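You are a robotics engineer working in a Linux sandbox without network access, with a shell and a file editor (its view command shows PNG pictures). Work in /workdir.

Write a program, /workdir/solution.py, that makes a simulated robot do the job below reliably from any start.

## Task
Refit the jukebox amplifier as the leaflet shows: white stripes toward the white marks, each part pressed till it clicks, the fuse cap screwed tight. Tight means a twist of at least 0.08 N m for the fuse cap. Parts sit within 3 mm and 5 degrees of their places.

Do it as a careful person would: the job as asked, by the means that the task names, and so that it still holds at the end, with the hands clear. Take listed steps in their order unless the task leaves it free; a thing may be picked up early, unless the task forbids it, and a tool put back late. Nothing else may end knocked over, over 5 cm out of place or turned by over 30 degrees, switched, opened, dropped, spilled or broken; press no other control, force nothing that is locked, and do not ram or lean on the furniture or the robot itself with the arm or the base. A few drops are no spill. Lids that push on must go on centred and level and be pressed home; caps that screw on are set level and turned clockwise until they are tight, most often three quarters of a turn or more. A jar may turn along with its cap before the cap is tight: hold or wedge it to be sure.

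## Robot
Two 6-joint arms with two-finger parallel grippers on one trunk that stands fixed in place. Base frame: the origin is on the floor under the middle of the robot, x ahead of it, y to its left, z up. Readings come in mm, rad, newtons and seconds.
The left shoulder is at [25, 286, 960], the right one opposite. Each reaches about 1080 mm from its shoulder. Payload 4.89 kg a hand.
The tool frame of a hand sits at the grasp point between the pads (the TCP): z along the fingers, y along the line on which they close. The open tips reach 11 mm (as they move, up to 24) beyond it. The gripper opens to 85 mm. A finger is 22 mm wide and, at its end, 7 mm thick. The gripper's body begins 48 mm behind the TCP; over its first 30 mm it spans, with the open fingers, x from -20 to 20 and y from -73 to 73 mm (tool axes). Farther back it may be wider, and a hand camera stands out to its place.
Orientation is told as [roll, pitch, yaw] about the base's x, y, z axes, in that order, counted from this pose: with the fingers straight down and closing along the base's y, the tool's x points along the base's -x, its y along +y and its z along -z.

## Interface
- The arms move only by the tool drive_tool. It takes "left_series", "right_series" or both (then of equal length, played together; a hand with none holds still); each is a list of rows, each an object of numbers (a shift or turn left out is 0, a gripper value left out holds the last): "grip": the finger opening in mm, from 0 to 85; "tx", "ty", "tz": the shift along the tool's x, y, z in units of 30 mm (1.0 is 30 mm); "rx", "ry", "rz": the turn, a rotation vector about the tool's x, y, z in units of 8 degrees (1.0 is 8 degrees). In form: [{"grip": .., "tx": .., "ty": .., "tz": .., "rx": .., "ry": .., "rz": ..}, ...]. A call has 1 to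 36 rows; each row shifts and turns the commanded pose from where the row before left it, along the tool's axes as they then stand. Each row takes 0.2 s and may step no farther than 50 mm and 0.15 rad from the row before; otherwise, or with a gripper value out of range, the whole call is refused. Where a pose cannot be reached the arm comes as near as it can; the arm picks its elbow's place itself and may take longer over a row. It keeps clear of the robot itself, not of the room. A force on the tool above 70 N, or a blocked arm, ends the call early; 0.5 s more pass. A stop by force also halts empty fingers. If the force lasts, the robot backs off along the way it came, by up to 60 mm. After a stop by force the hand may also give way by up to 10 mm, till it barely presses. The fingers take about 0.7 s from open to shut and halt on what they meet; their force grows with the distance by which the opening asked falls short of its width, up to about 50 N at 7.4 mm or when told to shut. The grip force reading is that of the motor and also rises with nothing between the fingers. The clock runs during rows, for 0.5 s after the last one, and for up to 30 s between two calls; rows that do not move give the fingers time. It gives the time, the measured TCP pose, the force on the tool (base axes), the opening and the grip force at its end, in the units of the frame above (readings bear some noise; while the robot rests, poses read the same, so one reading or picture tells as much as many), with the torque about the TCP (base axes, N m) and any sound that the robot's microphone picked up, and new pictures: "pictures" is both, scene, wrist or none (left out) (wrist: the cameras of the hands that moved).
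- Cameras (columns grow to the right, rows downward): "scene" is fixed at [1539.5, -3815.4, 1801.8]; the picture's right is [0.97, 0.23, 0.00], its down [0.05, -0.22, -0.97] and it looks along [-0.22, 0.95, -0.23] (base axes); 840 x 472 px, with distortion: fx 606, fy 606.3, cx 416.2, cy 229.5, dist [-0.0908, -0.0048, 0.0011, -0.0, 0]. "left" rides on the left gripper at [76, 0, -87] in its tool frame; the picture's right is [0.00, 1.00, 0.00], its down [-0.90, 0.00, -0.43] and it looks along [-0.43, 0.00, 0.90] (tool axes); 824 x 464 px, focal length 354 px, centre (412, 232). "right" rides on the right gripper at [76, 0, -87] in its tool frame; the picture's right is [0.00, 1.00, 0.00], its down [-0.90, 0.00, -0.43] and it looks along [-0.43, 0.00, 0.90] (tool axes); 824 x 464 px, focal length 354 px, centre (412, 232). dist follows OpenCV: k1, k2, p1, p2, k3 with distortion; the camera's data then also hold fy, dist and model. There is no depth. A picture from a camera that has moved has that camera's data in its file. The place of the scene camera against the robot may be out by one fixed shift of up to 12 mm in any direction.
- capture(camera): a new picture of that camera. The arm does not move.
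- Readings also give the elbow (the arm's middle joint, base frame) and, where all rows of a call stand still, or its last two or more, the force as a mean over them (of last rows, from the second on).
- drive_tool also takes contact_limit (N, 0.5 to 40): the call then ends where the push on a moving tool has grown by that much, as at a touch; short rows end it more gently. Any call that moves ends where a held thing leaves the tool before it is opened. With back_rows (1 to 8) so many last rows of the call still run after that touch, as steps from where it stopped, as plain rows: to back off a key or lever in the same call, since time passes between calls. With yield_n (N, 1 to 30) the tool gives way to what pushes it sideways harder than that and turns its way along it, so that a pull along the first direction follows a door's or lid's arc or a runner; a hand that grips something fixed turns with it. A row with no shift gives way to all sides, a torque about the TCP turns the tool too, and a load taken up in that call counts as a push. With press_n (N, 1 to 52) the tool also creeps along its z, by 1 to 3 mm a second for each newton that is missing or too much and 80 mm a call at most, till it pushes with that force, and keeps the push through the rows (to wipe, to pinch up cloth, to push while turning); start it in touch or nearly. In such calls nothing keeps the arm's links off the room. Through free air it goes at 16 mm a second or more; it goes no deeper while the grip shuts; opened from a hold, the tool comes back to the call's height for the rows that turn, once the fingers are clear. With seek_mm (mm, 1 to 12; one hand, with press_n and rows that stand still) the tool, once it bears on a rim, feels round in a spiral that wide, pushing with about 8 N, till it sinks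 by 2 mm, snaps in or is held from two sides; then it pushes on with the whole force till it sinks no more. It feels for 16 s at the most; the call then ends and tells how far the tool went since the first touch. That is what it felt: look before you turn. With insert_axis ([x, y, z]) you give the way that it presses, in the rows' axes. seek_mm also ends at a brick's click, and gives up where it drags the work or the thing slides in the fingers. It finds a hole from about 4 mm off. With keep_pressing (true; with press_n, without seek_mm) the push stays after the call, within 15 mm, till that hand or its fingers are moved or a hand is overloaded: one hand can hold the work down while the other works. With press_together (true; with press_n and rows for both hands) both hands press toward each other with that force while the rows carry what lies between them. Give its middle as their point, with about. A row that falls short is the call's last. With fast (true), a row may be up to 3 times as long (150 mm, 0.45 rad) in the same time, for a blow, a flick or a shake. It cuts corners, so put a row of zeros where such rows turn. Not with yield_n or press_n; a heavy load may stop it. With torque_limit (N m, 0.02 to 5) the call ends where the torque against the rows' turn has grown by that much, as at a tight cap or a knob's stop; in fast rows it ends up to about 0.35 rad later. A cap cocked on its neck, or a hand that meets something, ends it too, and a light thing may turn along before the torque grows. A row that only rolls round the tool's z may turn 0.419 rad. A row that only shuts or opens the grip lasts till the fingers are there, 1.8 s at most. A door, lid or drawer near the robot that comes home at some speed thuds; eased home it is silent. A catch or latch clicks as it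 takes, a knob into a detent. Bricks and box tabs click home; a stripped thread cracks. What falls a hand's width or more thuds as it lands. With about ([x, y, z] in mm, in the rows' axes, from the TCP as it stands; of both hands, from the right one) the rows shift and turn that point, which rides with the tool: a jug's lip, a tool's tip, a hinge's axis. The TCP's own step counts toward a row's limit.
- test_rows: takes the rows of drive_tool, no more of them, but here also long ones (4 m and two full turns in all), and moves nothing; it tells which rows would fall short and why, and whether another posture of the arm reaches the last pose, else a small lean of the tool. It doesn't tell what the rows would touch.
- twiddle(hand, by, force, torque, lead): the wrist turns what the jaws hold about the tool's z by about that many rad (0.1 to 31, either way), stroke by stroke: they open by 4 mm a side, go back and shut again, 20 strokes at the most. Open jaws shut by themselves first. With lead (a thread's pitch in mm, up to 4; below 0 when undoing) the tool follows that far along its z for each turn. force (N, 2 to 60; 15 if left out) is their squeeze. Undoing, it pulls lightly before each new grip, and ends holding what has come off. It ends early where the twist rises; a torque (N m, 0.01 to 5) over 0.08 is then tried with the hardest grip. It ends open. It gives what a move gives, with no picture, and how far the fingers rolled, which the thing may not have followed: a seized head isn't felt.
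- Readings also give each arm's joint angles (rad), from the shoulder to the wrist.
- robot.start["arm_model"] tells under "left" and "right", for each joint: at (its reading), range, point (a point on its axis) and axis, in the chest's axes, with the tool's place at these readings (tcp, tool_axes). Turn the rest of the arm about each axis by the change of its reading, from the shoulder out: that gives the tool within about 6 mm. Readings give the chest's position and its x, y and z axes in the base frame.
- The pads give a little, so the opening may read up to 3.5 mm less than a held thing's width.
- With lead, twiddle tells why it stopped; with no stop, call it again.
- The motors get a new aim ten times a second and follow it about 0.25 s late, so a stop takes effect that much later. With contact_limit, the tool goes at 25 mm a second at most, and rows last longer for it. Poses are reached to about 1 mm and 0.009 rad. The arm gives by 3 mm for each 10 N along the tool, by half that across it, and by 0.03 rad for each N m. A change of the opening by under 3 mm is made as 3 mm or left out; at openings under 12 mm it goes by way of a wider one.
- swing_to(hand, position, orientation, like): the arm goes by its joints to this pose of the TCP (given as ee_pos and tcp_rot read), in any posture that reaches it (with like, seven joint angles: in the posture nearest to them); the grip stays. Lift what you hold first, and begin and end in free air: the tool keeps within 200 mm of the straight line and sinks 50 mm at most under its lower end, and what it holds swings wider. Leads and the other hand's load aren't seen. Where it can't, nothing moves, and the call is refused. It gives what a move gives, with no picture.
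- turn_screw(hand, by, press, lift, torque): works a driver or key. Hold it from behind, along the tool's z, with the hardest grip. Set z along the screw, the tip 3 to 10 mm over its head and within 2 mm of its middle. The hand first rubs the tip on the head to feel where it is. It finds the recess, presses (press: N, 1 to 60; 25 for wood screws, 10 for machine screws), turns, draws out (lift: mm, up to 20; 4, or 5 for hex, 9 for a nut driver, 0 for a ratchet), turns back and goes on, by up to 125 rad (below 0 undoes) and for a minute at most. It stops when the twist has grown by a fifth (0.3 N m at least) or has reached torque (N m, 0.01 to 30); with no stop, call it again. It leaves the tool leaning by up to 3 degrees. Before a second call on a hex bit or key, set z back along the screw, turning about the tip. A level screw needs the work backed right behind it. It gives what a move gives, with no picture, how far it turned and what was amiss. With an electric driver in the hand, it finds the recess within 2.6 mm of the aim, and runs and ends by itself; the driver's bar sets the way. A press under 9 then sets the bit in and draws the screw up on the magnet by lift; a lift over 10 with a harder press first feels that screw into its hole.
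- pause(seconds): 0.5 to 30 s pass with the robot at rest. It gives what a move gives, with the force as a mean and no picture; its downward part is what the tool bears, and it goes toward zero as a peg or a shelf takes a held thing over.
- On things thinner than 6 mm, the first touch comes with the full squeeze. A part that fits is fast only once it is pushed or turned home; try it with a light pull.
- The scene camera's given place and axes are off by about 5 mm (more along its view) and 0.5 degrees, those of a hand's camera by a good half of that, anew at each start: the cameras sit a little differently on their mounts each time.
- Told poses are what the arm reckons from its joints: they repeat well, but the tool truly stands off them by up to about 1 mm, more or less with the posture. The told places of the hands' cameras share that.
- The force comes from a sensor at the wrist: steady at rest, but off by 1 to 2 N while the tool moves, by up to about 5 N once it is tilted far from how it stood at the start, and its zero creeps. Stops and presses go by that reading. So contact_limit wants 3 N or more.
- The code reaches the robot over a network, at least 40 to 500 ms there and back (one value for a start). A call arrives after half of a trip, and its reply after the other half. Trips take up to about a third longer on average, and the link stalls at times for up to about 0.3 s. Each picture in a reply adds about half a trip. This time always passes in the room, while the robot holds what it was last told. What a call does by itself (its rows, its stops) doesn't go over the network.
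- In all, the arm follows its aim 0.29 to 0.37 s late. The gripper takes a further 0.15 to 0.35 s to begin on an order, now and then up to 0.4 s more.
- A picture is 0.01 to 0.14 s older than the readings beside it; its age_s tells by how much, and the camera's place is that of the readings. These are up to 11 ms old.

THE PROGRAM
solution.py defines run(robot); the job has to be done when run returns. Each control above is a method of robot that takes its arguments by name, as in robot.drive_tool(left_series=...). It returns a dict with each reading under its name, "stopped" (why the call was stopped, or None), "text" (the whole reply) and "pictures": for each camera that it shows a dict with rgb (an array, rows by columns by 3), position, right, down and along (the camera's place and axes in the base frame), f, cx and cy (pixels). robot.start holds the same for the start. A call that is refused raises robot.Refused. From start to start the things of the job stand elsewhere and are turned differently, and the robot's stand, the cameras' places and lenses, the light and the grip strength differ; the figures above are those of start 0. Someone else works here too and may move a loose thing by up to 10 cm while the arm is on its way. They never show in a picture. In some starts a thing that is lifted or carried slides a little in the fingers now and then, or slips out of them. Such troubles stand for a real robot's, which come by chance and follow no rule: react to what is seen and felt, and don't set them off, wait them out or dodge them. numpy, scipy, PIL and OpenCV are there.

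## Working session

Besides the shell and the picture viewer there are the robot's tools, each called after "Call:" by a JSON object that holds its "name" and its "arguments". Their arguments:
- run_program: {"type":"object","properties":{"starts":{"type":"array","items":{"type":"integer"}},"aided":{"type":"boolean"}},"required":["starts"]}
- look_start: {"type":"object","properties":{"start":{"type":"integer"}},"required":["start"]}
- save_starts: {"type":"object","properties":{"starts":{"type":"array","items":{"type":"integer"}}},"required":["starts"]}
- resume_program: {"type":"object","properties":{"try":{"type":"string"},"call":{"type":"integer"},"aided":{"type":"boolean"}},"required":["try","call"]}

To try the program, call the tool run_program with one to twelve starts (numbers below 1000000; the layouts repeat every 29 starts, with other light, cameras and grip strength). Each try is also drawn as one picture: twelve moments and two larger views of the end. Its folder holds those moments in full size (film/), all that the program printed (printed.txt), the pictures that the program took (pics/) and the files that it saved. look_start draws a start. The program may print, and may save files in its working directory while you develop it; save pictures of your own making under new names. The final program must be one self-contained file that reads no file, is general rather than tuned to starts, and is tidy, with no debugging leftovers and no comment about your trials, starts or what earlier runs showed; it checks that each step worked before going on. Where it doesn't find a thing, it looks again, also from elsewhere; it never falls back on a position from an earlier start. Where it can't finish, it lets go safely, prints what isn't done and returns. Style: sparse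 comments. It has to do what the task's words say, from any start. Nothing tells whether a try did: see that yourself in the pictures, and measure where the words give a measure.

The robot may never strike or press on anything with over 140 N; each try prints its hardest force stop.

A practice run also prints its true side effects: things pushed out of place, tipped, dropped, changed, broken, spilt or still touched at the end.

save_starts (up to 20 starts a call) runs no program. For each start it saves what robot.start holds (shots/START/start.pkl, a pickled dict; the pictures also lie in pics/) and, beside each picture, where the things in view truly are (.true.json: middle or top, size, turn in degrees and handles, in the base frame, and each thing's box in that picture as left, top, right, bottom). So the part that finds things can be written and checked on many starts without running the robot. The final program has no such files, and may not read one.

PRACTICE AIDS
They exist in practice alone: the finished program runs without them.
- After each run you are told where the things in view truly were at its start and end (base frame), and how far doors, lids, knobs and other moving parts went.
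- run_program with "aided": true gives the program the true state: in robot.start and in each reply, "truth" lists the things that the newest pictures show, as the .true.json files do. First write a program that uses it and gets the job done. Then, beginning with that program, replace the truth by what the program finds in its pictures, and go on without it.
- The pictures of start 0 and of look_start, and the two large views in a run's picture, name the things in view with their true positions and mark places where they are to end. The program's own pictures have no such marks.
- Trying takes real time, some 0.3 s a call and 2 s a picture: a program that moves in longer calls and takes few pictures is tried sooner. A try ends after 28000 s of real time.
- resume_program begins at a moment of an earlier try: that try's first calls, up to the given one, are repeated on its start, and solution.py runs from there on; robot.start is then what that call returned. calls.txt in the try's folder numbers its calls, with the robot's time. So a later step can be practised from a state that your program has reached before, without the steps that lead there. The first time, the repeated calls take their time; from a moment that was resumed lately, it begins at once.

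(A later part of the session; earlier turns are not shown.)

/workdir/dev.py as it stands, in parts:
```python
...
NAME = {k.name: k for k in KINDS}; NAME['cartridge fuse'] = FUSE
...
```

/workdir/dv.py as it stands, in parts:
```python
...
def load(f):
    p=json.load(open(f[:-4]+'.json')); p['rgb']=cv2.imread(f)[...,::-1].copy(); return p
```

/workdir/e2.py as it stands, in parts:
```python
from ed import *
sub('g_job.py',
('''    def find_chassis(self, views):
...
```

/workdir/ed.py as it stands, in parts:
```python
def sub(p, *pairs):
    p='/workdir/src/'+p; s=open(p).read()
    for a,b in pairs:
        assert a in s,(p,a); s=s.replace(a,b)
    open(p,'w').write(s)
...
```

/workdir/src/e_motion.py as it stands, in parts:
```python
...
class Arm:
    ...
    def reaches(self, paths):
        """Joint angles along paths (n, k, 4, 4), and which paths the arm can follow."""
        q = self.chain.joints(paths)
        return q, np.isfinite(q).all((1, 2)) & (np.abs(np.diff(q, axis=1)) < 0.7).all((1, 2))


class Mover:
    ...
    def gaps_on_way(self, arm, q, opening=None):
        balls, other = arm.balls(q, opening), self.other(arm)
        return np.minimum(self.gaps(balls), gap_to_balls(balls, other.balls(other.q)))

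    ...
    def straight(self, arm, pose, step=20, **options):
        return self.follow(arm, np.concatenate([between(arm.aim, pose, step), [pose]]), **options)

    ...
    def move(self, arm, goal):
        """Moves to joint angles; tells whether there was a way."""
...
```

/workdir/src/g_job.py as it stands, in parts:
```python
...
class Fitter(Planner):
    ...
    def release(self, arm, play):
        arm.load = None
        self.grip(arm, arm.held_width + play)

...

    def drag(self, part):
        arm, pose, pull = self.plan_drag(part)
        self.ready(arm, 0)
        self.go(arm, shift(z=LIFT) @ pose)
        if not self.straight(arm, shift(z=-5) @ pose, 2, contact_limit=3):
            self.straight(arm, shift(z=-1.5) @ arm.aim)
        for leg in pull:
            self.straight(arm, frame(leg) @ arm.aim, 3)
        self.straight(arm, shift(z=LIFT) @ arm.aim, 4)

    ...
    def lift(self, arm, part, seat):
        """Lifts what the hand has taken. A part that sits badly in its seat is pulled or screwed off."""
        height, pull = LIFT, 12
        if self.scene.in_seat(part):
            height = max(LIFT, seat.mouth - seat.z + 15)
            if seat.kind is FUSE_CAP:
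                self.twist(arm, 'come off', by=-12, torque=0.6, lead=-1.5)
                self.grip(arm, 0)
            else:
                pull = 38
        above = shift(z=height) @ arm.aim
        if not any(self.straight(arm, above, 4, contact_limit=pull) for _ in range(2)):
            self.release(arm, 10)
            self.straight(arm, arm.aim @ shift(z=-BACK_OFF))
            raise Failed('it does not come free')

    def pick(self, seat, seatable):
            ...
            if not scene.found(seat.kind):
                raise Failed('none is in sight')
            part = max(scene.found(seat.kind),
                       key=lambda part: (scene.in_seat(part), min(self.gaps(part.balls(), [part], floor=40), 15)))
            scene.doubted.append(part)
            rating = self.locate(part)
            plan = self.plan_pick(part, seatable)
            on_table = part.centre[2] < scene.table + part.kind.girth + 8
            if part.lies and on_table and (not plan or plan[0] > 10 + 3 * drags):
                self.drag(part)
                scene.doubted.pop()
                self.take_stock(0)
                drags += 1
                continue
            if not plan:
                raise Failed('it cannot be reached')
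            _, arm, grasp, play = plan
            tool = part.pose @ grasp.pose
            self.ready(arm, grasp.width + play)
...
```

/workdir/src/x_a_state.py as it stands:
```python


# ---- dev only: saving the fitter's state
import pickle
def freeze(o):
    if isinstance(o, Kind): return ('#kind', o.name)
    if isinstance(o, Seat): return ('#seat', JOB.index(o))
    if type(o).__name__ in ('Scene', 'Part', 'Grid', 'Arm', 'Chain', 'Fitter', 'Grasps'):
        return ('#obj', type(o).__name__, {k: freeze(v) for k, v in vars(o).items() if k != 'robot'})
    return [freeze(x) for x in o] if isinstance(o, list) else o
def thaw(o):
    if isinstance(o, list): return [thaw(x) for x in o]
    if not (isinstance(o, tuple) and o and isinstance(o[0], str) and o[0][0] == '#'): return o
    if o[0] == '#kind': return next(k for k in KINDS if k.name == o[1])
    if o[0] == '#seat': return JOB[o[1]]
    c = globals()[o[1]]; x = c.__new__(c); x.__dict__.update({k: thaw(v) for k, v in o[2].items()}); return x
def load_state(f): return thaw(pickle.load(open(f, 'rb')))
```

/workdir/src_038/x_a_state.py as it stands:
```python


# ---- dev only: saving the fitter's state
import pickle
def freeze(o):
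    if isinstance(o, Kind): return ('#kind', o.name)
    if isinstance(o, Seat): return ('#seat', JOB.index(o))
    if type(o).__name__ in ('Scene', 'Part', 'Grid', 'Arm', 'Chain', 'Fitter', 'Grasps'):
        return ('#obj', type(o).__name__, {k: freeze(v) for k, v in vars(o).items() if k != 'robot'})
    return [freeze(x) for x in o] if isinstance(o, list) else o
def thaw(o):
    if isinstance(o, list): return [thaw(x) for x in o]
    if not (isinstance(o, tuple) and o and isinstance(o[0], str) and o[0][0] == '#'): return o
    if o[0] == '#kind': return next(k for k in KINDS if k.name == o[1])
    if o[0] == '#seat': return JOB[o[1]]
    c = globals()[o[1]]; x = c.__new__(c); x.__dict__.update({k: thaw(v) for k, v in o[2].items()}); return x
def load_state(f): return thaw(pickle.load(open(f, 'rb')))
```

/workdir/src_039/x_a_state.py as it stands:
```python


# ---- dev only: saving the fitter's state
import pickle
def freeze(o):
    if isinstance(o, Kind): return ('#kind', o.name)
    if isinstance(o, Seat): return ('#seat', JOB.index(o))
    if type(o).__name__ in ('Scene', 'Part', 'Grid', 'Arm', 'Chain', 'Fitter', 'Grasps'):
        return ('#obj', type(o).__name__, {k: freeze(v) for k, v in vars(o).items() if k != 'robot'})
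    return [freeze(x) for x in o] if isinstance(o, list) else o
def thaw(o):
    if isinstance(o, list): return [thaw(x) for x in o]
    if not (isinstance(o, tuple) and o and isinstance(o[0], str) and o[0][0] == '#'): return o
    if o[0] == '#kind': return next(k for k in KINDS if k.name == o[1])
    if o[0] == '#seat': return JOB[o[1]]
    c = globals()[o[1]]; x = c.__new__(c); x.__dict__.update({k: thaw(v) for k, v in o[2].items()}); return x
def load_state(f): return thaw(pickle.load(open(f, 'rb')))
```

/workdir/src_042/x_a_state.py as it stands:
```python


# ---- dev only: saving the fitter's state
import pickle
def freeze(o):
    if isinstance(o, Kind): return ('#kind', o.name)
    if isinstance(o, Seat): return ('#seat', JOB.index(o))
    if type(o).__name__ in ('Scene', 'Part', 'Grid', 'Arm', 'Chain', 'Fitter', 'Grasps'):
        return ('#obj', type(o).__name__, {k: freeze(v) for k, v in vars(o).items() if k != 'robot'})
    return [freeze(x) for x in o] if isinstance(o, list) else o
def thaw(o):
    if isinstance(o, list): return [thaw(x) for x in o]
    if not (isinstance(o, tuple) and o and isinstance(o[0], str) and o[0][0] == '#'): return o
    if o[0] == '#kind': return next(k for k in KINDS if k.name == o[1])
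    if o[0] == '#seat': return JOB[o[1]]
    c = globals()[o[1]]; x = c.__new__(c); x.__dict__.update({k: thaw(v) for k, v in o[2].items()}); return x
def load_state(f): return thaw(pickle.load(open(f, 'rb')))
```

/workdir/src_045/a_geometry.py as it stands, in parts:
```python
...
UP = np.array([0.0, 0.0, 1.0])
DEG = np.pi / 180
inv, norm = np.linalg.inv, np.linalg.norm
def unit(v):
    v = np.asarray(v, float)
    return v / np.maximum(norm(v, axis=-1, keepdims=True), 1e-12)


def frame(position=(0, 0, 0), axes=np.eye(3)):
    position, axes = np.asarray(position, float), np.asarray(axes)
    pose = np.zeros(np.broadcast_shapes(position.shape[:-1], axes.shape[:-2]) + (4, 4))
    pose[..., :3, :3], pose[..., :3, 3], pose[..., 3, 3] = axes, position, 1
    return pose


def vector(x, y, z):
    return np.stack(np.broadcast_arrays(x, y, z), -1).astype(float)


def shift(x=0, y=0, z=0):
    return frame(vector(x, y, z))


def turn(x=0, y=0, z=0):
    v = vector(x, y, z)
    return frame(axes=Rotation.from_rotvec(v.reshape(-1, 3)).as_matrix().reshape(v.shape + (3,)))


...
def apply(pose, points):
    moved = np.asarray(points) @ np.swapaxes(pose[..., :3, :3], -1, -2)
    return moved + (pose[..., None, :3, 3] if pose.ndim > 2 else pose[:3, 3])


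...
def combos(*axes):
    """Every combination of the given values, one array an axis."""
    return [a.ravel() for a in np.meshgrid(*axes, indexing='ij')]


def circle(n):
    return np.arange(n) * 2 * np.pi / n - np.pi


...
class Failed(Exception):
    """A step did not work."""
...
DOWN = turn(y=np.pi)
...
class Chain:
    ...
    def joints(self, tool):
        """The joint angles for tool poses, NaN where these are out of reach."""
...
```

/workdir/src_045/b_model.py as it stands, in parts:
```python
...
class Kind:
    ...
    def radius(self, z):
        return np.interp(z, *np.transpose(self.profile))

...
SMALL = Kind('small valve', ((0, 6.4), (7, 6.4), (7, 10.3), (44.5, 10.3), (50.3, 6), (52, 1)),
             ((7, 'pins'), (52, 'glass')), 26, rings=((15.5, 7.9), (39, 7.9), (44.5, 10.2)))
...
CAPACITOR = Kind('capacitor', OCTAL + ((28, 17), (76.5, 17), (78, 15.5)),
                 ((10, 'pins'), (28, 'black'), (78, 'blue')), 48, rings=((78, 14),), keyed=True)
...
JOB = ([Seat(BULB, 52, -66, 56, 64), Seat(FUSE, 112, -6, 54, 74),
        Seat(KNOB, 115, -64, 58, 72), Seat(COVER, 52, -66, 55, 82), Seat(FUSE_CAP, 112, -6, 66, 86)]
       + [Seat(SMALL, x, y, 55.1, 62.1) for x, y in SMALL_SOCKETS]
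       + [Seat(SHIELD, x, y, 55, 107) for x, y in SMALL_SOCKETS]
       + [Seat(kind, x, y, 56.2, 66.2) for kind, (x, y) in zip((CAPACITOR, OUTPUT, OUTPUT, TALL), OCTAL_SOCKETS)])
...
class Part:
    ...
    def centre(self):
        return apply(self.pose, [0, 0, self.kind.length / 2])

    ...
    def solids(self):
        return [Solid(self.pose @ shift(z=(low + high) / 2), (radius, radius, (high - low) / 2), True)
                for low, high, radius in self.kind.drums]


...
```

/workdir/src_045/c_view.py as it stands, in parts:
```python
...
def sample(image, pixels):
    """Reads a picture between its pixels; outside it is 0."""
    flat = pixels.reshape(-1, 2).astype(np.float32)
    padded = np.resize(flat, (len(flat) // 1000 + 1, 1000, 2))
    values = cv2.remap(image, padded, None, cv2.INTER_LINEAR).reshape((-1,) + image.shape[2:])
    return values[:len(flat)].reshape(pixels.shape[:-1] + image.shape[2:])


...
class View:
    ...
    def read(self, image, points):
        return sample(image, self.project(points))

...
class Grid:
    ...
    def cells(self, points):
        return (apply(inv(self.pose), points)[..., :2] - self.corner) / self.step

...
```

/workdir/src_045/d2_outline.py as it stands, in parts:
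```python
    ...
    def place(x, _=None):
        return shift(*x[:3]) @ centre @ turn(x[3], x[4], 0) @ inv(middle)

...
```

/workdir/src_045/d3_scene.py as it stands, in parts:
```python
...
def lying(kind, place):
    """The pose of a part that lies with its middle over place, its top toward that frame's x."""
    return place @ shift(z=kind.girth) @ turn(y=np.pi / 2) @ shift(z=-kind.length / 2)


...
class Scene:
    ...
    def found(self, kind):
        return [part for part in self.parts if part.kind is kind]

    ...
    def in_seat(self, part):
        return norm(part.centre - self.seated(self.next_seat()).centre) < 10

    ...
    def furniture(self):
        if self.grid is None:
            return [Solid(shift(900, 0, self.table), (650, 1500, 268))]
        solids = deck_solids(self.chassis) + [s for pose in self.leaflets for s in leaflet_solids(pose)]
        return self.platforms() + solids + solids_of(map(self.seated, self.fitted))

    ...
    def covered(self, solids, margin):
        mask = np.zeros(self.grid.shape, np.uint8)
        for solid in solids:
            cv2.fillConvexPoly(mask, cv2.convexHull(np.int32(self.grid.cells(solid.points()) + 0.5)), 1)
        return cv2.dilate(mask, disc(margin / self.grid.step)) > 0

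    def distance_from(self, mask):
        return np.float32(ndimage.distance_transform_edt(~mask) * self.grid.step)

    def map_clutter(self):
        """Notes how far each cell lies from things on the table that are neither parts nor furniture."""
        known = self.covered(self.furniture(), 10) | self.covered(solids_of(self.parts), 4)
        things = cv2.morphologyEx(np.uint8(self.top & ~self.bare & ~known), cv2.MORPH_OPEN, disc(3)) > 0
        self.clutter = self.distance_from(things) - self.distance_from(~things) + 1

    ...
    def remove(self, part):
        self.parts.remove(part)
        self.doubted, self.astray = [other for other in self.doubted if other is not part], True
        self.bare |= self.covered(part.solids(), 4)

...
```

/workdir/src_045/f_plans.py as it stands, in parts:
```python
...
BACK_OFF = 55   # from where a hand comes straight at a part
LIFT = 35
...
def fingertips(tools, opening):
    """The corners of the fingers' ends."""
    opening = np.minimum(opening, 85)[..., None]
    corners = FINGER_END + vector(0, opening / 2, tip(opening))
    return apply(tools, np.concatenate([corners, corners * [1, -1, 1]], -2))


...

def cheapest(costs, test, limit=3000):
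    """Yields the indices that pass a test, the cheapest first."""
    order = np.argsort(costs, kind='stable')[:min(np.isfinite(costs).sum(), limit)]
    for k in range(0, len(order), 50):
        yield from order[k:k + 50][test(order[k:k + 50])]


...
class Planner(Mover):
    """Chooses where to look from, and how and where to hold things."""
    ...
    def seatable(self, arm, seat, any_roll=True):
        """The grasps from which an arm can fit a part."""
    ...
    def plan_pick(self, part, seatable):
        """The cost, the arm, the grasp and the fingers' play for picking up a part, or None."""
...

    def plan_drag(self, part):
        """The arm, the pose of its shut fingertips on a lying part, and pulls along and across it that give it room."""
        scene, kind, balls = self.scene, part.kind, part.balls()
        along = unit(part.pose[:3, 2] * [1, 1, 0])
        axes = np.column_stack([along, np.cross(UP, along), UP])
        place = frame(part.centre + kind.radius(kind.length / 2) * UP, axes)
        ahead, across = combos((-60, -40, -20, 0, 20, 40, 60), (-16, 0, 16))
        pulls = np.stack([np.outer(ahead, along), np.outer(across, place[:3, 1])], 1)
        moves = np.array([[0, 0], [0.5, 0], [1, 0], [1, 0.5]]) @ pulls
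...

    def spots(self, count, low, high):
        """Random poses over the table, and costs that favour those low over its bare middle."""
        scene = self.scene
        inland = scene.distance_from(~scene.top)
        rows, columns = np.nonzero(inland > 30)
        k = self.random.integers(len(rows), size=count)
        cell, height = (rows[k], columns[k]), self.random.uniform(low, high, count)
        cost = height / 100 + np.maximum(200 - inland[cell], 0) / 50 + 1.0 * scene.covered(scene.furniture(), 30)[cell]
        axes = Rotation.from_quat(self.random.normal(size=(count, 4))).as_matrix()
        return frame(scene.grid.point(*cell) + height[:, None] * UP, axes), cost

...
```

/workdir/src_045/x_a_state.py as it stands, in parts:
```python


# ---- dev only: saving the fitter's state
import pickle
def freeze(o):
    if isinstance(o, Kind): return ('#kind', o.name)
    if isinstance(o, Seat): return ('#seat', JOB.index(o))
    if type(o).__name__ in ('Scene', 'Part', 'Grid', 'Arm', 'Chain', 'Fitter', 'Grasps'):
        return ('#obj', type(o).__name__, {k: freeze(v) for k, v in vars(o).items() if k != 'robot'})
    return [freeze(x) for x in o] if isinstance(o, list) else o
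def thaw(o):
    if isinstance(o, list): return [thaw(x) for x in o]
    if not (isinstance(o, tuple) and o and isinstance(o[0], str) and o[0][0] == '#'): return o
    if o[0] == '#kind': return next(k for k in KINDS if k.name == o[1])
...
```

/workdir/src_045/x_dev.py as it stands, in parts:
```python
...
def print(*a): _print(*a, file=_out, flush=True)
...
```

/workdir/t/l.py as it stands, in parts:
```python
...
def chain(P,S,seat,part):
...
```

View /workdir/view/m.png

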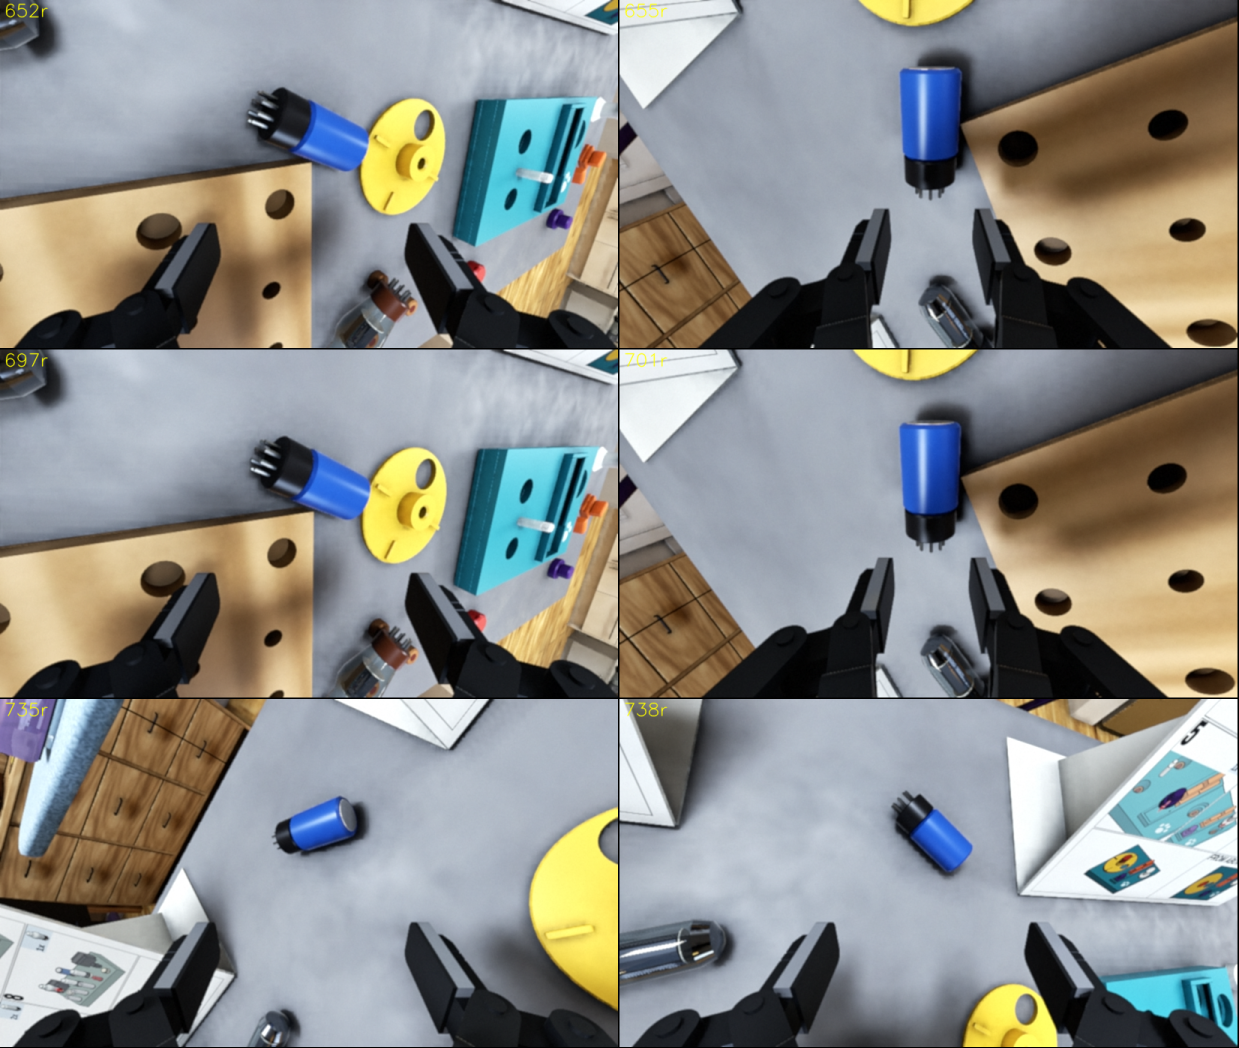

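```bash
cd /workdir && ls runs | awk -F_start '{l=$2%29; if (l==2||l==3||l==5) print $0, l}' | paste -s; for f in $(grep -l "slipped out" runs/0{34,38,39,42,45}_*/trace.txt); do echo $f; grep -B12 "slipped out" $f | grep -E "plan_pick|hold|slipped|locate" | cut -c1-140| tail -4; done
```

```text
019_start2 2	019_start3 3	019_start5 5	023_start2 2	023_start5 5	024_start2 2	033_start5 5	034_start3 3	038_start3 3	039_start60 2	042_start34 5	042_start60 2	043_start60 2	044_start60 2	045_start63 5	046_start205 2	046_start206 3	046_start208 5
runs/034_start11/trace.txt
 locate #678-682 1s 0.53 err [ 0.6 -2.2 -3.6] tilt 97/94 yaw -37/-126.0
 plan_pick #683-682 1s c 6.8 right p75 s65 w34 play 8
 hold #687-687 0s right w 34.3 foot [62.5 -0.  42. ] axis [-55.3   0.  -14.8]
capacitor: the part slipped out
runs/034_start24/trace.txt
 plan_pick #47-46 0s c 2.0 left p90 s2 w10 play 16
 hold #51-51 0s left w 10.4 foot [-2.5 -0.  21.2] axis [57.3  0.   0.1]
  hold #61-61 0s right w 10.4 foot [ 5.2  0.  43.3] axis [-15.5  -0.  -55.2]
pilot bulb: the part slipped out
runs/034_start7/trace.txt
 locate #738-742 1s 0.44 err [-0.1 -0.  -1.9] tilt 87/85 yaw 124/-139.0
 plan_pick #743-742 0s c 1.1 right p105 s25 w33 play 16
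 hold #747-747 0s right w 32.7 foot [-22.7  -0.    9.4] axis [55.4  0.  14.6]
tall valve: the part slipped out
runs/038_start24/trace.txt
  hold #87-87 0s right w 10.1 foot [ 5.2 -0.  43.4] axis [-15.7   0.  -55.1]
pilot bulb: the part slipped out
runs/038_start39/trace.txt
 locate #362-366 1s 0.48 err [-0.5 -0.2  1.2] tilt 89/90 yaw 125/-152.0
 plan_pick #367-366 2s c 5.8 right p105 s4 w21 play 5
 hold #371-371 0s right w 20.3 foot [-2.8  0.  18.8] axis [55.4 -0.  14.7]
small valve: the part slipped out
runs/038_start41/trace.txt
 locate #712-715 1s 0.56 err [ 1.  -1.5 -0.5] tilt 90/91 yaw -29/69.0
 plan_pick #716-715 24s c 0.8 right p105 s42 w30 play 16
 hold #720-720 0s right w 29.9 foot [-40.2  -0.    8.4] axis [55.4  0.  14.7]
output valve: the part slipped out
runs/039_start46/trace.txt
 locate #545-552 1s 0.49 err [-0.1 -0.2  0.2] tilt 90/90 yaw 121/32.0
 plan_pick #553-552 10s c 2.7 left p120 s-5 w28 play 16
 hold #557-557 0s left w 28.4 foot [ 6.8  0.  21.5] axis [49.6 -0.  28.6]
valve shield: the part slipped out
runs/039_start62/trace.txt
 locate #471-475 0s 0.36 err [  4.8  -8.5 -15.2] tilt 1/0 yaw -47/39.0
 plan_pick #476-475 0s c 0.1 left p0 s11 w25 play 16
 hold #480-480 0s left w 24.3 foot [ 0.2 -0.  35.5] axis [  0.1   0.  -57.3]
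fuse cap: the part slipped out
runs/042_start34/trace.txt
 locate #248-255 1s 0.55 err [ 0.5 -0.   1.2] tilt 91/90 yaw -108/-113.0
 plan_pick #256-255 0s c 1.3 right p120 s15 w21 play 16
 hold #260-260 0s right w 20.4 foot [-12.9  -0.   16.2] axis [49.6  0.  28.6]
small valve: the part slipped out
runs/042_start60/trace.txt
 plan_pick #118-117 5s c 7.2 right p75 s2 w10 play 5
 hold #126-126 0s right w 9.7 foot [-1.6  0.  26.3] axis [ 55.3  -0.  -15. ]
  hold #135-135 0s left w 9.7 foot [ 2.9  0.  42.2] axis [ -8.   -0.  -56.7]
pilot bulb: the part slipped out
runs/045_start53/trace.txt
 plan_pick #50-49 0s c 3.0 left p90 s2 w10 play 16
 hold #54-54 0s left w 10.0 foot [-2.1  0.  22.1] axis [57.3 -0.   0. ]
  hold #63-63 0s right w 9.6 foot [-5.9 -0.  42.8] axis [ 15.8   0.  -55.1]
pilot bulb: the part slipped out
```

```bash
cd /workdir && cat runs/0{38,39,42,45}_*/trace.txt | grep plan_pick | awk '{c=int($5); h[c]++} END {for (k in h) print k, h[k]}' | sort -n | paste -s; cat runs/0{38,39,42,45}_*/trace.txt | grep -E "^[a-z][a-z ]*: " | sort | uniq -c | sort -rn; cat runs/046*/printed.txt | sort | uniq -c | sort -rn
```

```text
0 452	1 76	2 50	3 19	4 10	5 14	6 11	7 7	8 5	9 2	10 2	11 1	13 1
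     21 small valve: none is in sight
     13 small valve: the part cannot be reached
     12 valve shield: none is in sight
      9 output valve: it is not where it was seen
      8 output valve: none is in sight
      5 valve shield: it is not where it was seen
      5 tall valve: it has slid in the fingers
      5 pilot bulb: the fingers missed it
      4 fuse cap: none is in sight
      4 fuse cap: it is not where it was seen
      3 valve shield: it does not go in
      3 small valve: it is not where it was seen
      3 pilot bulb: the part slipped out
      3 output valve: it has slid in the fingers
      3 capacitor: it is not where it was seen
      2 volume knob: no clear way for the right arm
      2 valve shield: it cannot be picked up
      2 tall valve: it is not where it was seen
      2 small valve: the part slipped out
      2 small valve: something is in the way
      2 pilot bulb: it is not where it was seen
      2 pilot bulb: it does not go in
      2 output valve: no clear way for the right arm
      2 lamp cover: it is not where it was seen
      2 fuse: it does not go in
      2 fuse cap: the part slipped out
      2 capacitor: it has slid in the fingers
      1 valve shield: the part slipped out
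      1 valve shield: it has slid in the fingers
      1 tall valve: no clear way for the right arm
      1 tall valve: it does not go in
      1 pilot bulb: something is in the way
      1 pilot bulb: no clear way for the right arm
      1 pilot bulb: it cannot be picked up
      1 output valve: the part slipped out
      1 output valve: the hand does not hold what it should
      1 output valve: something is in the way
      1 output valve: no place to look the part over
      1 output valve: it does not go in
      1 fuse: the fingers missed it
      1 fuse: none is in sight
      1 fuse: no place to look the part over
      1 fuse: it is not where it was seen
      1 fuse cap: something is in the way
      1 fuse cap: it stands too high
     13 capacitor: the part cannot be reached
     10 small valve: the part cannot be reached
      8 All parts are fitted.
      7 small valve: it is not where it was seen
      3 tall valve: it has slid in the fingers
      3 pilot bulb: the fingers missed it
      1 tall valve: it is not where it was seen
      1 small valve: something is in the way
      1 small valve: none is in sight
      1 pilot bulb: the hand does not hold what it should
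      1 pilot bulb: it is not where it was seen
      1 output valve: it does not go in
      1 capacitor: the part slipped out
      1 capacitor: something is in the way
      1 capacitor: it does not go in
      1 Stopped: the small valve could not be fitted.
      1 Stopped: the capacitor could not be fitted.
      1 Not fitted: small valve, valve shield, valve shield, valve shield, capacitor, output valve, output valve, tall valve
      1 Not fitted: capacitor, output valve, output valve, tall valve
```

```bash
cd /workdir && for f in $(grep -l "pilot bulb: the fingers missed\|pilot bulb: the part slipped" runs/0{38,39,42,45}_*/trace.txt); do echo "== $f"; grep -B7 -m2 "pilot bulb: the fingers missed\|pilot bulb: the part slipped" $f | cut -c1-135; done
```

```text
== runs/038_start24/trace.txt
find_chassis #1-41 30s table 729.1, 15 parts [('valve shield', 5), ('valve shield', 7), ('valve shield', 5)]
 locate #42-46 1s 0.63 err [ 0.   1.2 -0.1] tilt 94/90 yaw -119/-118.0
 plan_pick #47-46 1s c 1.9 left p105 s2 w10 play 16
    still 0.58 err [ 0.   1.2 -0.1] tilt 94/90 yaw -119/-118.0
 hold #51-51 0s left w 10.1 foot [-0.3 -0.  20.6] axis [55.3  0.  14.9]
    fit_held 0.84 moved [ 1.8  0.1 -5.9] err [2.5 2.5 4.4] tilt 47/34 yaw -135/50.0
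pilot bulb: the fingers missed it
    fit_held 0.75 moved [-1.2 -0.   2.4] err [0.4 1.1 2.7] tilt 85/70 yaw -112/104.0
pilot bulb: the fingers missed it
== runs/042_start60/trace.txt
    fit_held 0.00 moved [0. 0. 0.] err [-1.  -0.6  2. ] tilt 41/41 yaw 98/-35.0
  hold #135-135 0s left w 9.7 foot [ 2.9  0.  42.2] axis [ -8.   -0.  -56.7]
 hand_over #128-137 1s 
    fit_held 0.49 moved [0.9 0.  1.7] err [-0.4 -0.1  0.8] tilt 47/41 yaw -140/76.0
 inspect #138-146 1s left w 9.2 foot [ 3.7  0.  43.9] axis [ -7.5  -0.  -56.8]
    sockets [-0.7 -0.2] err [ 0.  -1.   0.5] tilt 0/6 yaw -169/56.0
   #151 l {'contact_limit': 3.5} z 838.1 F [0.1, 0.3, 0.3] w 0.0    the force on the tool changed by as much as 
pilot bulb: the part slipped out
== runs/045_start30/trace.txt
find_chassis #1-45 29s table 730.0, 15 parts []
 locate #46-49 0s 0.75 err [-0.8  0.1 -0. ] tilt 91/90 yaw -31/-30.0
 plan_pick #50-49 0s c 1.9 right p90 s2 w10 play 16
    still 0.73 err [-0.8  0.1 -0. ] tilt 91/90 yaw -31/-30.0
pilot bulb: the fingers missed it
== runs/045_start53/trace.txt
    fit_held 0.00 moved [0. 0. 0.] err [-1.3 -1.6  0.6] tilt 68/70 yaw -45/134.0
  hold #63-63 0s right w 9.6 foot [-5.9 -0.  42.8] axis [ 15.8   0.  -55.1]
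 hand_over #56-65 1s 
    fit_held 0.53 moved [ 1.5  0.  -0.2] err [-0.5 -2.2  0.4] tilt 57/64 yaw -48/140.0
 inspect #66-78 1s right w 9.2 foot [-4.4  0.  42.6] axis [ 15.8  -0.  -55.1]
    sockets [-0.2  0.1] err [ 0.6 -0.6  2.7] tilt 0/8 yaw -9/172.0
   #84 r {'contact_limit': 3.5} z 836.9 F [0.7, -0.7, 0.8] w 0.0   stopped in row 6 (right hand): the force on the tool changed by as m
pilot bulb: the part slipped out
== runs/045_start72/trace.txt
find_chassis #1-41 28s table 729.9, 15 parts []
 locate #42-45 0s 0.69 err [-0.  -0.3  0.5] tilt 89/90 yaw -47/140.0
 plan_pick #46-45 1s c 5.5 right p90 s2 w10 play 5
    still 0.69 err [-0.  -0.3  0.5] tilt 89/90 yaw -47/140.0
   #50 r {} z 759.7 F [0.7, -0.6, 1.6] w 0.0   stopped in row 1 (right hand): the held thing left the tool; the commanded pose is now t
pilot bulb: the fingers missed it
 follow_chassis #54-60 0s [741.2  76.1 729.9] -44.8 true [([741.0, 76.0, 787.0], -45.0)]
 take_stock #61-76 21s table 729.9, 15 parts [('valve shield', 5)]
 locate #77-80 0s 0.56 err [ 0.1 -0.4 -0.2] tilt 92/90 yaw 134/45.0
 plan_pick #81-80 0s c 9.8 right p90 s13 w26 play 16
    still 0.62 err [ 0.1 -0.4 -0.2] tilt 92/90 yaw 134/45.0
pilot bulb: the fingers missed it
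```

```bash
cd /workdir && cat ed.py && cat > /tmp/e.py <<'EOF'
from ed import *
import re
s=open('/workdir/src/f_plans.py').read()
a=s.index("    def plan_drag(self, part):"); b=s.index("    def spots(self, count, low, high):")
new='''    def distance_out(self, points):
        """How far points lie from the nearer arm's base, seen from above."""
        return np.min([norm((points - arm.chain.base)[..., :2], axis=-1) for arm in self.arms], axis=0)

    def room_on_table(self, part, moves):
        """How far each of a part's spheres would be from other things and the table's edge after each move."""
        scene, balls = self.scene, part.balls()
        free = (scene.bare | scene.covered(part.solids(), 8)) & ~scene.covered(scene.furniture(), 0)
        return sample(scene.distance_from(~free), scene.grid.cells(balls[:, :3] + moves[..., None, :])) - balls[:, 3]

    def plan_drag(self, part):
        """The arm, the pose of its shut fingertips on a lying part, and pulls along and across it; or None."""
        along = unit(part.pose[:3, 2] * [1, 1, 0])
        ahead, across = combos((-60, -40, -20, 0, 20, 40, 60), (-16, 0, 16))
        pulls = np.stack([np.outer(ahead, along), np.outer(across, np.cross(UP, along))], 1)
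        moves = np.array([[0, 0], [0.5, 0], [1, 0], [1, 0.5]]) @ pulls
        room = self.room_on_table(part, moves)
        cost = np.maximum(self.distance_out(part.centre + moves[:, -1]) - 880, 0) / 4 + 100 * ~pulls.any((1, 2))
        cost += 3 * np.maximum(np.minimum(room[0, 0].min(), 0) - room.min((1, 2)), 0)
        cost += self.random.normal(size=len(cost)) - np.minimum(room[:, -1], 25).mean(1)

        tools, awkward = fingers_on(part)
        for pull in pulls[np.argsort(cost)[:8]]:
            way = frame([LIFT * UP, 0 * UP, pull[0] / 2, pull[0], pull.sum(0), pull.sum(0) + LIFT * UP])
            for arm in self.arms:
                q, good = arm.reaches(way @ tools[:, None])
                for i in cheapest(np.where(good, awkward, np.inf),
                                  lambda i: (self.room(arm, arm.balls(q[i], 0), [part]) > 1).all(1), 600):
                    return arm, tools[i], pull
        return None

    def plan_carry(self, arm, rise, lengths):
        """The tool pose, higher by rise and aside by one of the lengths, that has the load over the safest place."""
        scene, part = self.scene, Part(arm.load.kind, arm.measured @ arm.load.pose)
        angle, length = combos(circle(16), lengths)
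        steps = vector(length * np.cos(angle), length * np.sin(angle), rise)
        q, good = arm.reaches(frame(steps[:, None] * np.linspace(0, 1, 13)[:, None]) @ arm.aim)
        inland = sample(scene.distance_from(~scene.top), scene.grid.cells(part.centre + steps))
        cost = np.maximum(self.distance_out(part.centre + steps) - 880, 0) + np.maximum(150 - inland, 0)
        cost += 0.25 * length - 2 * np.minimum(self.room_on_table(part, steps).min(1), 12)

        def clear(i):
            gaps = self.gaps_on_way(arm, q[i])
            return (gaps >= np.minimum(gaps[:, :1] - 0.3, 8)).all(1)

        best = next(cheapest(np.where(good, cost, np.inf), clear), None)
        return (shift(z=rise) if best is None else frame(steps[best])) @ arm.aim

'''
s=s[:a]+new+s[b:]
s=s.replace('''def cheapest(costs''','''def fingers_on(part):
    """Tool poses that set an edge of the shut fingertips on the crest of a lying part, and how awkward each is."""
    kind, along = part.kind, unit(part.pose[:3, 2] * [1, 1, 0])
    wide = [z for z, radius in kind.profile if radius > 0.75 * kind.girth]
    places = np.linspace(wide[0] + 4, wide[-1] - 4, 5)
    tilt, azimuth, roll, z = combos(np.radians((0, 15, 30, 40, 48, 55)), circle(24), circle(4), places)
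    tools = frame(axes=np.column_stack([along, np.cross(UP, along), UP])) @ turn(z=azimuth) @ turn(y=tilt)
    tools = tools @ turn(z=roll) @ DOWN
    tips = fingertips(tools, np.zeros(1))
    low = tips[..., 2:] < tips[..., 2:].min(1, keepdims=True) + 0.5
    crest = apply(part.pose, vector(0, 0, z)) + kind.radius(z)[:, None] * UP
    awkward = tilt + np.abs(z / kind.length - 0.5) + 0.1 * np.abs(np.sin(2 * azimuth))
    return frame(crest - (tips * low).sum(1) / low.sum(1)) @ tools, awkward


def cheapest(costs''')
open('/workdir/src/f_plans.py','w').write(s)
sub('g_job.py',
('''    def drag(self, part):
        arm, pose, pull = self.plan_drag(part)
''','''    def drag(self, arm, pose, pull):
'''),
('''        """Lifts what the hand has taken. A part that sits badly in its seat is pulled or screwed off."""
        height, pull = LIFT, 12
        if self.scene.in_seat(part):
            height = max(LIFT, seat.mouth - seat.z + 15)
''','''        """Lifts what the hand has taken. A part that sits badly in its seat is pulled or screwed off."""
        height, pull = LIFT, 12
        if self.scene.in_seat(part):
            height = max(LIFT, seat.mouth - seat.z + 15)
'''),
('''        above = shift(z=height) @ arm.aim
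        if not any(self.straight(arm, above, 4, contact_limit=pull) for _ in range(2)):
            self.release(arm, 10)
            self.straight(arm, arm.aim @ shift(z=-BACK_OFF))
            raise Failed('it does not come free')
''','''        above = self.plan_carry(arm, height, (0, 8, 16)) if part.lies else shift(z=height) @ arm.aim
        if not any(self.straight(arm, above, 4, contact_limit=pull) for _ in range(2)):
            self.release(arm, 10)
            self.straight(arm, arm.aim @ shift(z=-BACK_OFF))
            raise Failed('it does not come free')
        self.straight(arm, self.plan_carry(arm, 10, np.arange(0, 181, 30)), 15)
'''),
('''            if part.lies and on_table and (not plan or plan[0] > 10 + 3 * drags):
                self.drag(part)
''','''            if part.lies and on_table and (not plan or plan[0] > 10 + 3 * drags) and (pull := self.plan_drag(part)):
                self.drag(*pull)
'''))
EOF
python /tmp/e.py 2>&1 || (cp /tmp/e.py e3.py && python e3.py); cat t/d.py; grep -n "def sample" -A8 src/c_view.py; grep -n "class Grid" -A30 src/c_view.py
```

```text
def sub(p, *pairs):
    p='/workdir/src/'+p; s=open(p).read()
    for a,b in pairs:
        assert a in s,(p,a); s=s.replace(a,b)
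    open(p,'w').write(s)
def cut(p,a,b,new):
    p='/workdir/src/'+p; s=open(p).read(); i=s.index(a); j=s.index(b,i) if b else len(s); open(p,'w').write(s[:i]+new+s[j:])
from dev import *
GT=pickle.load(open('data/gt.pkl','rb'))
class R: pass
def planner(s):
    r=R(); r.start=pickle.load(open(f'shots/{s}/start.pkl','rb')); S=scene(s)
    S.table=730; S.chassis[2,3]=730; S.grid.pose[2,3]=730; S.block[2,3]=730
    S.parts=[Part(NAME[g[0]],g[2]) for g in GT[s]]; S.top|=S.bare; S.map_clutter()
    for p,g in zip(S.parts,GT[s]): p.pose[2,3]+=g[4]['centre'][2]-p.centre[2]
    return Planner(r,S),S
def desc(g):
    z=g.pose[:3,2]; return 'p%3.0f s%3.0f w%2.0f'%(np.arccos(-z[2])/DEG, apply(g.pose,[0,0,tip(g.width)])[2], g.width)
if __name__=='__main__':
  for s in map(int,sys.argv[1:]):
    P,S=planner(s); out=[]
    for seat in JOB:
        t0=time.time(); sb={a:P.seatable(a,seat) for a in P.arms}; t1=time.time()
        part=min([p for p in S.parts if p.kind is seat.kind],key=lambda p:p.centre[0]); o=P.plan_pick(part,sb); t2=time.time()
        for k in range(3):
            if o is None or o[0]>10:
                try: a,tl,pull=P.plan_drag(part)
                except Failed: print('nodrag'); break
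                part.pose=frame(pull[0]+pull[1]/2)@part.pose; o=P.plan_pick(part,sb); print(s,seat.kind.name,'drag',a.name,norm(pull,axis=1),np.arccos(-tl[2,2])/DEG,o and o[0])
        line='%d %-12s %s'%(s,seat.kind.name,[len(v)//24 for v in sb.values()])
        S.remove(part)
        if o is None: print(line,'NO PICK',part.centre); S.fitted.append(seat); continue
        c,arm,g,play=o; line+=' %s c%.1f %s play%d'%(arm.name[0],c,desc(g),play)
        arm.q=arm.chain.joints(shift(z=LIFT)@part.pose@g.pose); arm.load=Part(part.kind,inv(g.pose)); arm.held_width=arm.opening=g.width
        for k in range(3):
            if P.seating(arm,seat) is not None: line+=' seat'; break
            ot=P.other(arm); h=P.plan_hand_over(arm,sb[ot]) if len(sb[ot]) else None
            if h is None and len(sb[arm]): f=grasps(part.kind,'foot',(45,60,75,90)); h=P.plan_hand_over(arm,f[f.cost<f.cost.min()+1.5].rolled(circle(8)))
            if h is None: line+=' RELAY %s'%(P.plan_put_down(arm) is not None); break
            line+=' > %s z%.0f'%(desc(h[1]),h[0][2,3]-730); ot.q=ot.chain.joints(h[0]@arm.load.pose@h[1].pose); ot.load=Part(part.kind,inv(h[1].pose)); ot.held_width=ot.opening=h[1].width; arm.load=None; arm=ot
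        t3=time.time()
        try: a,b=P.plan_showing(arm); line+=' show z%.0f'%(a[2,3]-730)
        except Failed: line+=' NOSHOW'
        arm.load=None; S.fitted.append(seat)
        if len(sys.argv)==2 or 'RELAY' in line or 'NOSHOW' in line or c>4.5: print(line,' t %.1f %.1f %.1f %.1f'%(t1-t0,t2-t1,t3-t2,time.time()-t3))
11:def sample(image, pixels):
12-    """Reads a picture between its pixels; outside it is 0."""
13-    flat = pixels.reshape(-1, 2).astype(np.float32)
14-    padded = np.resize(flat, (len(flat) // 1000 + 1, 1000, 2))
15-    values = cv2.remap(image, padded, None, cv2.INTER_LINEAR).reshape((-1,) + image.shape[2:])
16-    return values[:len(flat)].reshape(pixels.shape[:-1] + image.shape[2:])
17-
18-
19-def tones(rgb):
123:class Grid:
124-    """Square cells round the origin of a frame, with columns along its x and rows along its y."""
125-
126-    def __init__(self, pose, half_x, half_y, step):
127-        self.pose, self.step = pose, step
128-        xs, ys = (np.arange(-(h // step), h // step + 1, dtype=np.float32) * step for h in (half_x, half_y))
129-        self.x, self.y, self.corner, self.shape = xs[None], ys[:, None], np.array([xs[0], ys[0]]), (len(ys), len(xs))
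130-
131-    def point(self, row, column):
132-        return apply(self.pose, vector(self.x[0, column], self.y[row, 0], 0))
133-
134-    def cells(self, points):
135-        return (apply(inv(self.pose), points)[..., :2] - self.corner) / self.step
136-
137-    def distance(self, point):
138-        """How far each cell lies from the foot of a point."""
139-        x, y, _ = np.float32(apply(inv(self.pose), point))
140-        return np.hypot(self.x - x, self.y - y)
141-
142-    def local(self, yaw):
143-        """The cells' x and y in axes that are turned by yaw."""
144-        return self.x * np.cos(yaw) + self.y * np.sin(yaw), self.y * np.cos(yaw) - self.x * np.sin(yaw)
145-
146-    def search(self, evidence, pattern, reach, yaws):
147-        """For each cell, the best match of the layers of pattern(x, y) with those of the evidence, and its yaw."""
148-        window = Grid(self.pose, reach, reach, self.step)
149-        layers = [np.asarray(layer, np.float32) for layer in evidence]
150-        best, best_yaw = np.full(self.shape, -np.inf, np.float32), np.zeros(self.shape, np.float32)
151-        for yaw in yaws:
152-            kernels = np.float32(pattern(*window.local(yaw))).reshape(-1, *window.shape)
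153-            match = sum(cv2.filter2D(layer, -1, kernel, borderType=cv2.BORDER_CONSTANT)
```

```bash
cd /workdir && cat > t/s.py <<'EOF'
from dev import *
GT=pickle.load(open('data/gt.pkl','rb'))
class R: pass
def planner(s):
    r=R(); r.start=pickle.load(open(f'shots/{s}/start.pkl','rb')); S=scene(s)
    S.table=730; S.chassis[2,3]=730; S.grid.pose[2,3]=730; S.block[2,3]=730
    S.parts=[Part(NAME[g[0]],g[2]) for g in GT[s]]; S.top|=S.bare; S.map_clutter()
    for p,g in zip(S.parts,GT[s]): p.pose[2,3]+=g[4]['centre'][2]-p.centre[2]
    P=Planner(r); P.scene=S
    return P,S
def move(P,part,d):
    S=P.scene; S.bare|=S.covered(part.solids(),4); part.pose=frame(d)@part.pose; S.bare&=~S.covered(part.solids(),1); S.map_clutter()
def tryit(P,part,seat,n=6):
    sb={a:P.seatable(a,seat) for a in P.arms}; line=''
    for k in range(n):
        t=time.time(); o=P.plan_pick(part,sb)
        if o is not None and o[0]<=10+3*k: break
        d=P.plan_drag(part)
        if d is None: line+=' nodrag'; break
        a,tl,pull=d; move(P,part,pull[0]+pull[1]/2); line+=' [%s %s t%.0f %.0fs]'%(a.name[0],norm(pull,axis=1).round().astype(int),np.arccos(-tl[2,2])/DEG,time.time()-t)
    return o,line
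if __name__=='__main__' and sys.argv[1]=='far':
    for kind in (SMALL,CAPACITOR):
      for d in (1050,1070,1085,1100,1115):
        for th in (0,45,90,135,180):
            P,S=planner(5); seat=next(s for s in JOB if s.kind is kind); part=S.found(kind)[0]
            for p in S.parts[:]:
                if p is not part and p.centre[0]>1000: S.remove(p)
            S.bare|=S.covered(part.solids(),4)
            az=17*DEG; part.pose=lying(kind,shift(60+d*np.cos(az),-420+d*np.sin(az),730)@turn(z=az+th*DEG)); move(P,part,np.zeros(3))
            o,line=tryit(P,part,seat); print(kind.name,d,th,line,o and round(o[0],1),flush=True)
elif __name__=='__main__':
  for s in map(int,sys.argv[1:]):
    P,S=planner(s)
    for seat in JOB:
        part=max(S.found(seat.kind),key=lambda part:min(P.gaps(part.balls(),[part],floor=40),15)); o,line=tryit(P,part,seat)
        if o is None: print(s,seat.kind.name,line,'NO PICK',part.centre); S.remove(part); S.fitted.append(seat); continue
        S.remove(part); c,arm,g,play=o; q0=arm.q
        arm.aim=arm.measured=part.pose@g.pose; arm.q=arm.chain.joints(arm.aim); arm.load=Part(part.kind,inv(g.pose)); arm.held_width=arm.opening=g.width
        t=time.time(); a=P.plan_carry(arm,35,(0,8,16)) if part.lies else shift(z=35)@arm.aim; d1=a[:3,3]-arm.aim[:3,3]; arm.aim=arm.measured=a; arm.q=arm.chain.joints(a)
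        b=P.plan_carry(arm,10,np.arange(0,181,30)); d2=b[:3,3]-a[:3,3]
        if line or len(sys.argv)==2: print(s,seat.kind.name,line,'c%.1f'%c,part.centre[:2].round(),d1[:2].round(),d2[:2].round(),'%.1fs'%(time.time()-t),flush=True)
        arm.load=None; arm.q=q0; arm.opening=85; S.fitted.append(seat)
EOF
(timeout 550 ./py t/s.py far > /tmp/far.txt 2>&1 &) ; timeout 500 ./py t/s.py 3; timeout 300 ./py t/s.py 14 19 23 24; cat /tmp/far.txt
```

```text
3 pilot bulb  c2.0 [576. 119.] [0. 0.] [0. 0.] 0.7s
3 fuse  c1.1 [ 792. -123.] [0. 0.] [ 0. 90.] 0.6s
3 volume knob  c0.2 [477. 225.] [0. 0.] [0. 0.] 0.3s
3 lamp cover  c0.7 [650. 410.] [ 11. -11.] [0. 0.] 0.7s
3 fuse cap  c0.2 [465.  70.] [0. 0.] [85. 85.] 0.4s
3 small valve  c3.8 [997. -15.] [-15.  -6.] [-111.  -46.] 0.9s
3 small valve  c5.8 [707.  -8.] [ 7. -3.] [0. 0.] 1.0s
3 small valve  c0.7 [764. -58.] [-6. 15.] [0. 0.] 0.8s
3 valve shield  c0.4 [380. 185.] [16.  0.] [111.  46.] 0.7s
3 valve shield  c0.4 [522. 309.] [ 11. -11.] [  0. -30.] 0.9s
3 valve shield  c0.4 [524.  58.] [11. 11.] [55. 23.] 0.8s
3 capacitor  c3.8 [1015. -109.] [ 6. 15.] [-150.   -0.] 0.8s
3 output valve  c1.2 [935.  39.] [-15.  -6.] [0. 0.] 1.3s
3 output valve  c0.4 [660. -32.] [11. 11.] [30.  0.] 0.7s
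3 tall valve  c1.5 [ 922. -281.] [6. 6.] [0. 0.] 0.6s
14 small valve  [l [20 16] t30 29s] c6.1 [952. -92.] [-15.   6.] [0. 0.] 1.2s
19 small valve  [l [ 0 16] t40 1s] c2.6 [ 806. -340.] [0. 0.] [-46. 111.] 0.7s
23 pilot bulb  [r [ 0 16] t15 3s] c8.5 [754. -88.] [0. 0.] [0. 0.] 0.9s
small valve 1050 0  1.4
small valve 1050 45  1.9
small valve 1050 90  7.6
small valve 1050 135  9.6
small valve 1050 180  5.7
small valve 1070 0  2.3
small valve 1070 45  5.9
small valve 1070 90  [r [20 16] t48 1s] 9.0
small valve 1070 135  [r [60 16] t48 1s] 5.7
small valve 1070 180  7.1
small valve 1085 0  2.3
small valve 1085 45  [r [60 16] t48 0s] 1.4
small valve 1085 90  nodrag None
small valve 1085 135  [r [60 16] t48 0s] 7.0
small valve 1085 180  [r [60 16] t48 1s] 3.4
small valve 1100 0  nodrag None
small valve 1100 45  nodrag None
small valve 1100 90  nodrag None
small valve 1100 135  nodrag None
small valve 1100 180  nodrag None
small valve 1115 0  nodrag None
small valve 1115 45  nodrag None
small valve 1115 90  nodrag None
small valve 1115 135  nodrag None
small valve 1115 180  nodrag None
capacitor 1050 0  1.1
capacitor 1050 45  0.9
capacitor 1050 90  3.3
capacitor 1050 135  4.1
capacitor 1050 180  4.7
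capacitor 1070 0  1.2
capacitor 1070 45  1.9
capacitor 1070 90  [r [20 16] t48 1s] 5.6
capacitor 1070 135  6.2
capacitor 1070 180  4.7
capacitor 1085 0  1.9
capacitor 1085 45  2.6
capacitor 1085 90  [r [20 16] t55 0s] [r [ 0 16] t48 1s] [r [20 16] t48 1s] 5.6
capacitor 1085 135  [r [60 16] t55 1s] 3.5
capacitor 1085 180  8.9
capacitor 1100 0  3.9
capacitor 1100 45  [r [60 16] t55 1s] 1.1
capacitor 1100 90  nodrag None
capacitor 1100 135  [r [60 16] t55 1s] 4.6
capacitor 1100 180  9.8
capacitor 1115 0  nodrag None
capacitor 1115 45  nodrag None
capacitor 1115 90  nodrag None
capacitor 1115 135  nodrag None
capacitor 1115 180  [r [60 16] t48 1s] 4.7
```

```bash
cd /workdir && cat > t/u.py <<'EOF'
from dev import *
GT=pickle.load(open('data/gt.pkl','rb')); rng=np.random.default_rng(0); tot=0
for s in range(29):
    row=[]
    for g in GT[s]:
        c=np.array(g[4]['centre'][:2]); far=lambda p:np.minimum(norm(p-[60,420],axis=-1),norm(p-[60,-420],axis=-1))
        a=rng.uniform(0,7,4000)%(2*np.pi); r=rng.uniform(40,100,4000); p=c+np.c_[r*np.cos(a),r*np.sin(a)]
        risk=(far(p)>1090).mean(); tot+=risk/15/29
        if far(c)>960: row.append('%s %.0f %.2f'%(g[0],far(c),risk))
    if row: print(s,row)
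print(tot)
EOF
./py t/u.py
```

```text
0 ['output valve 991 0.00']
1 ['small valve 964 0.00']
2 ['capacitor 1055 0.30', 'pilot bulb 992 0.00']
3 ['small valve 1021 0.07', 'capacitor 1005 0.05']
4 ['small valve 965 0.00']
5 ['small valve 1053 0.38', 'small valve 1025 0.17']
6 ['small valve 1014 0.10', 'capacitor 977 0.00', 'output valve 1005 0.02']
12 ['capacitor 1006 0.05']
13 ['output valve 1021 0.13']
14 ['small valve 1005 0.04']
16 ['small valve 1006 0.05', 'tall valve 965 0.00']
17 ['capacitor 964 0.00']
18 ['small valve 988 0.00', 'small valve 1035 0.23']
19 ['capacitor 1022 0.15', 'tall valve 981 0.00', 'pilot bulb 978 0.00']
21 ['capacitor 978 0.00']
22 ['capacitor 1030 0.09']
24 ['small valve 1002 0.04', 'small valve 972 0.00']
26 ['tall valve 1017 0.11', 'output valve 988 0.00']
27 ['capacitor 968 0.00']
28 ['small valve 973 0.00', 'output valve 1012 0.06']
0.004701724137931035
```

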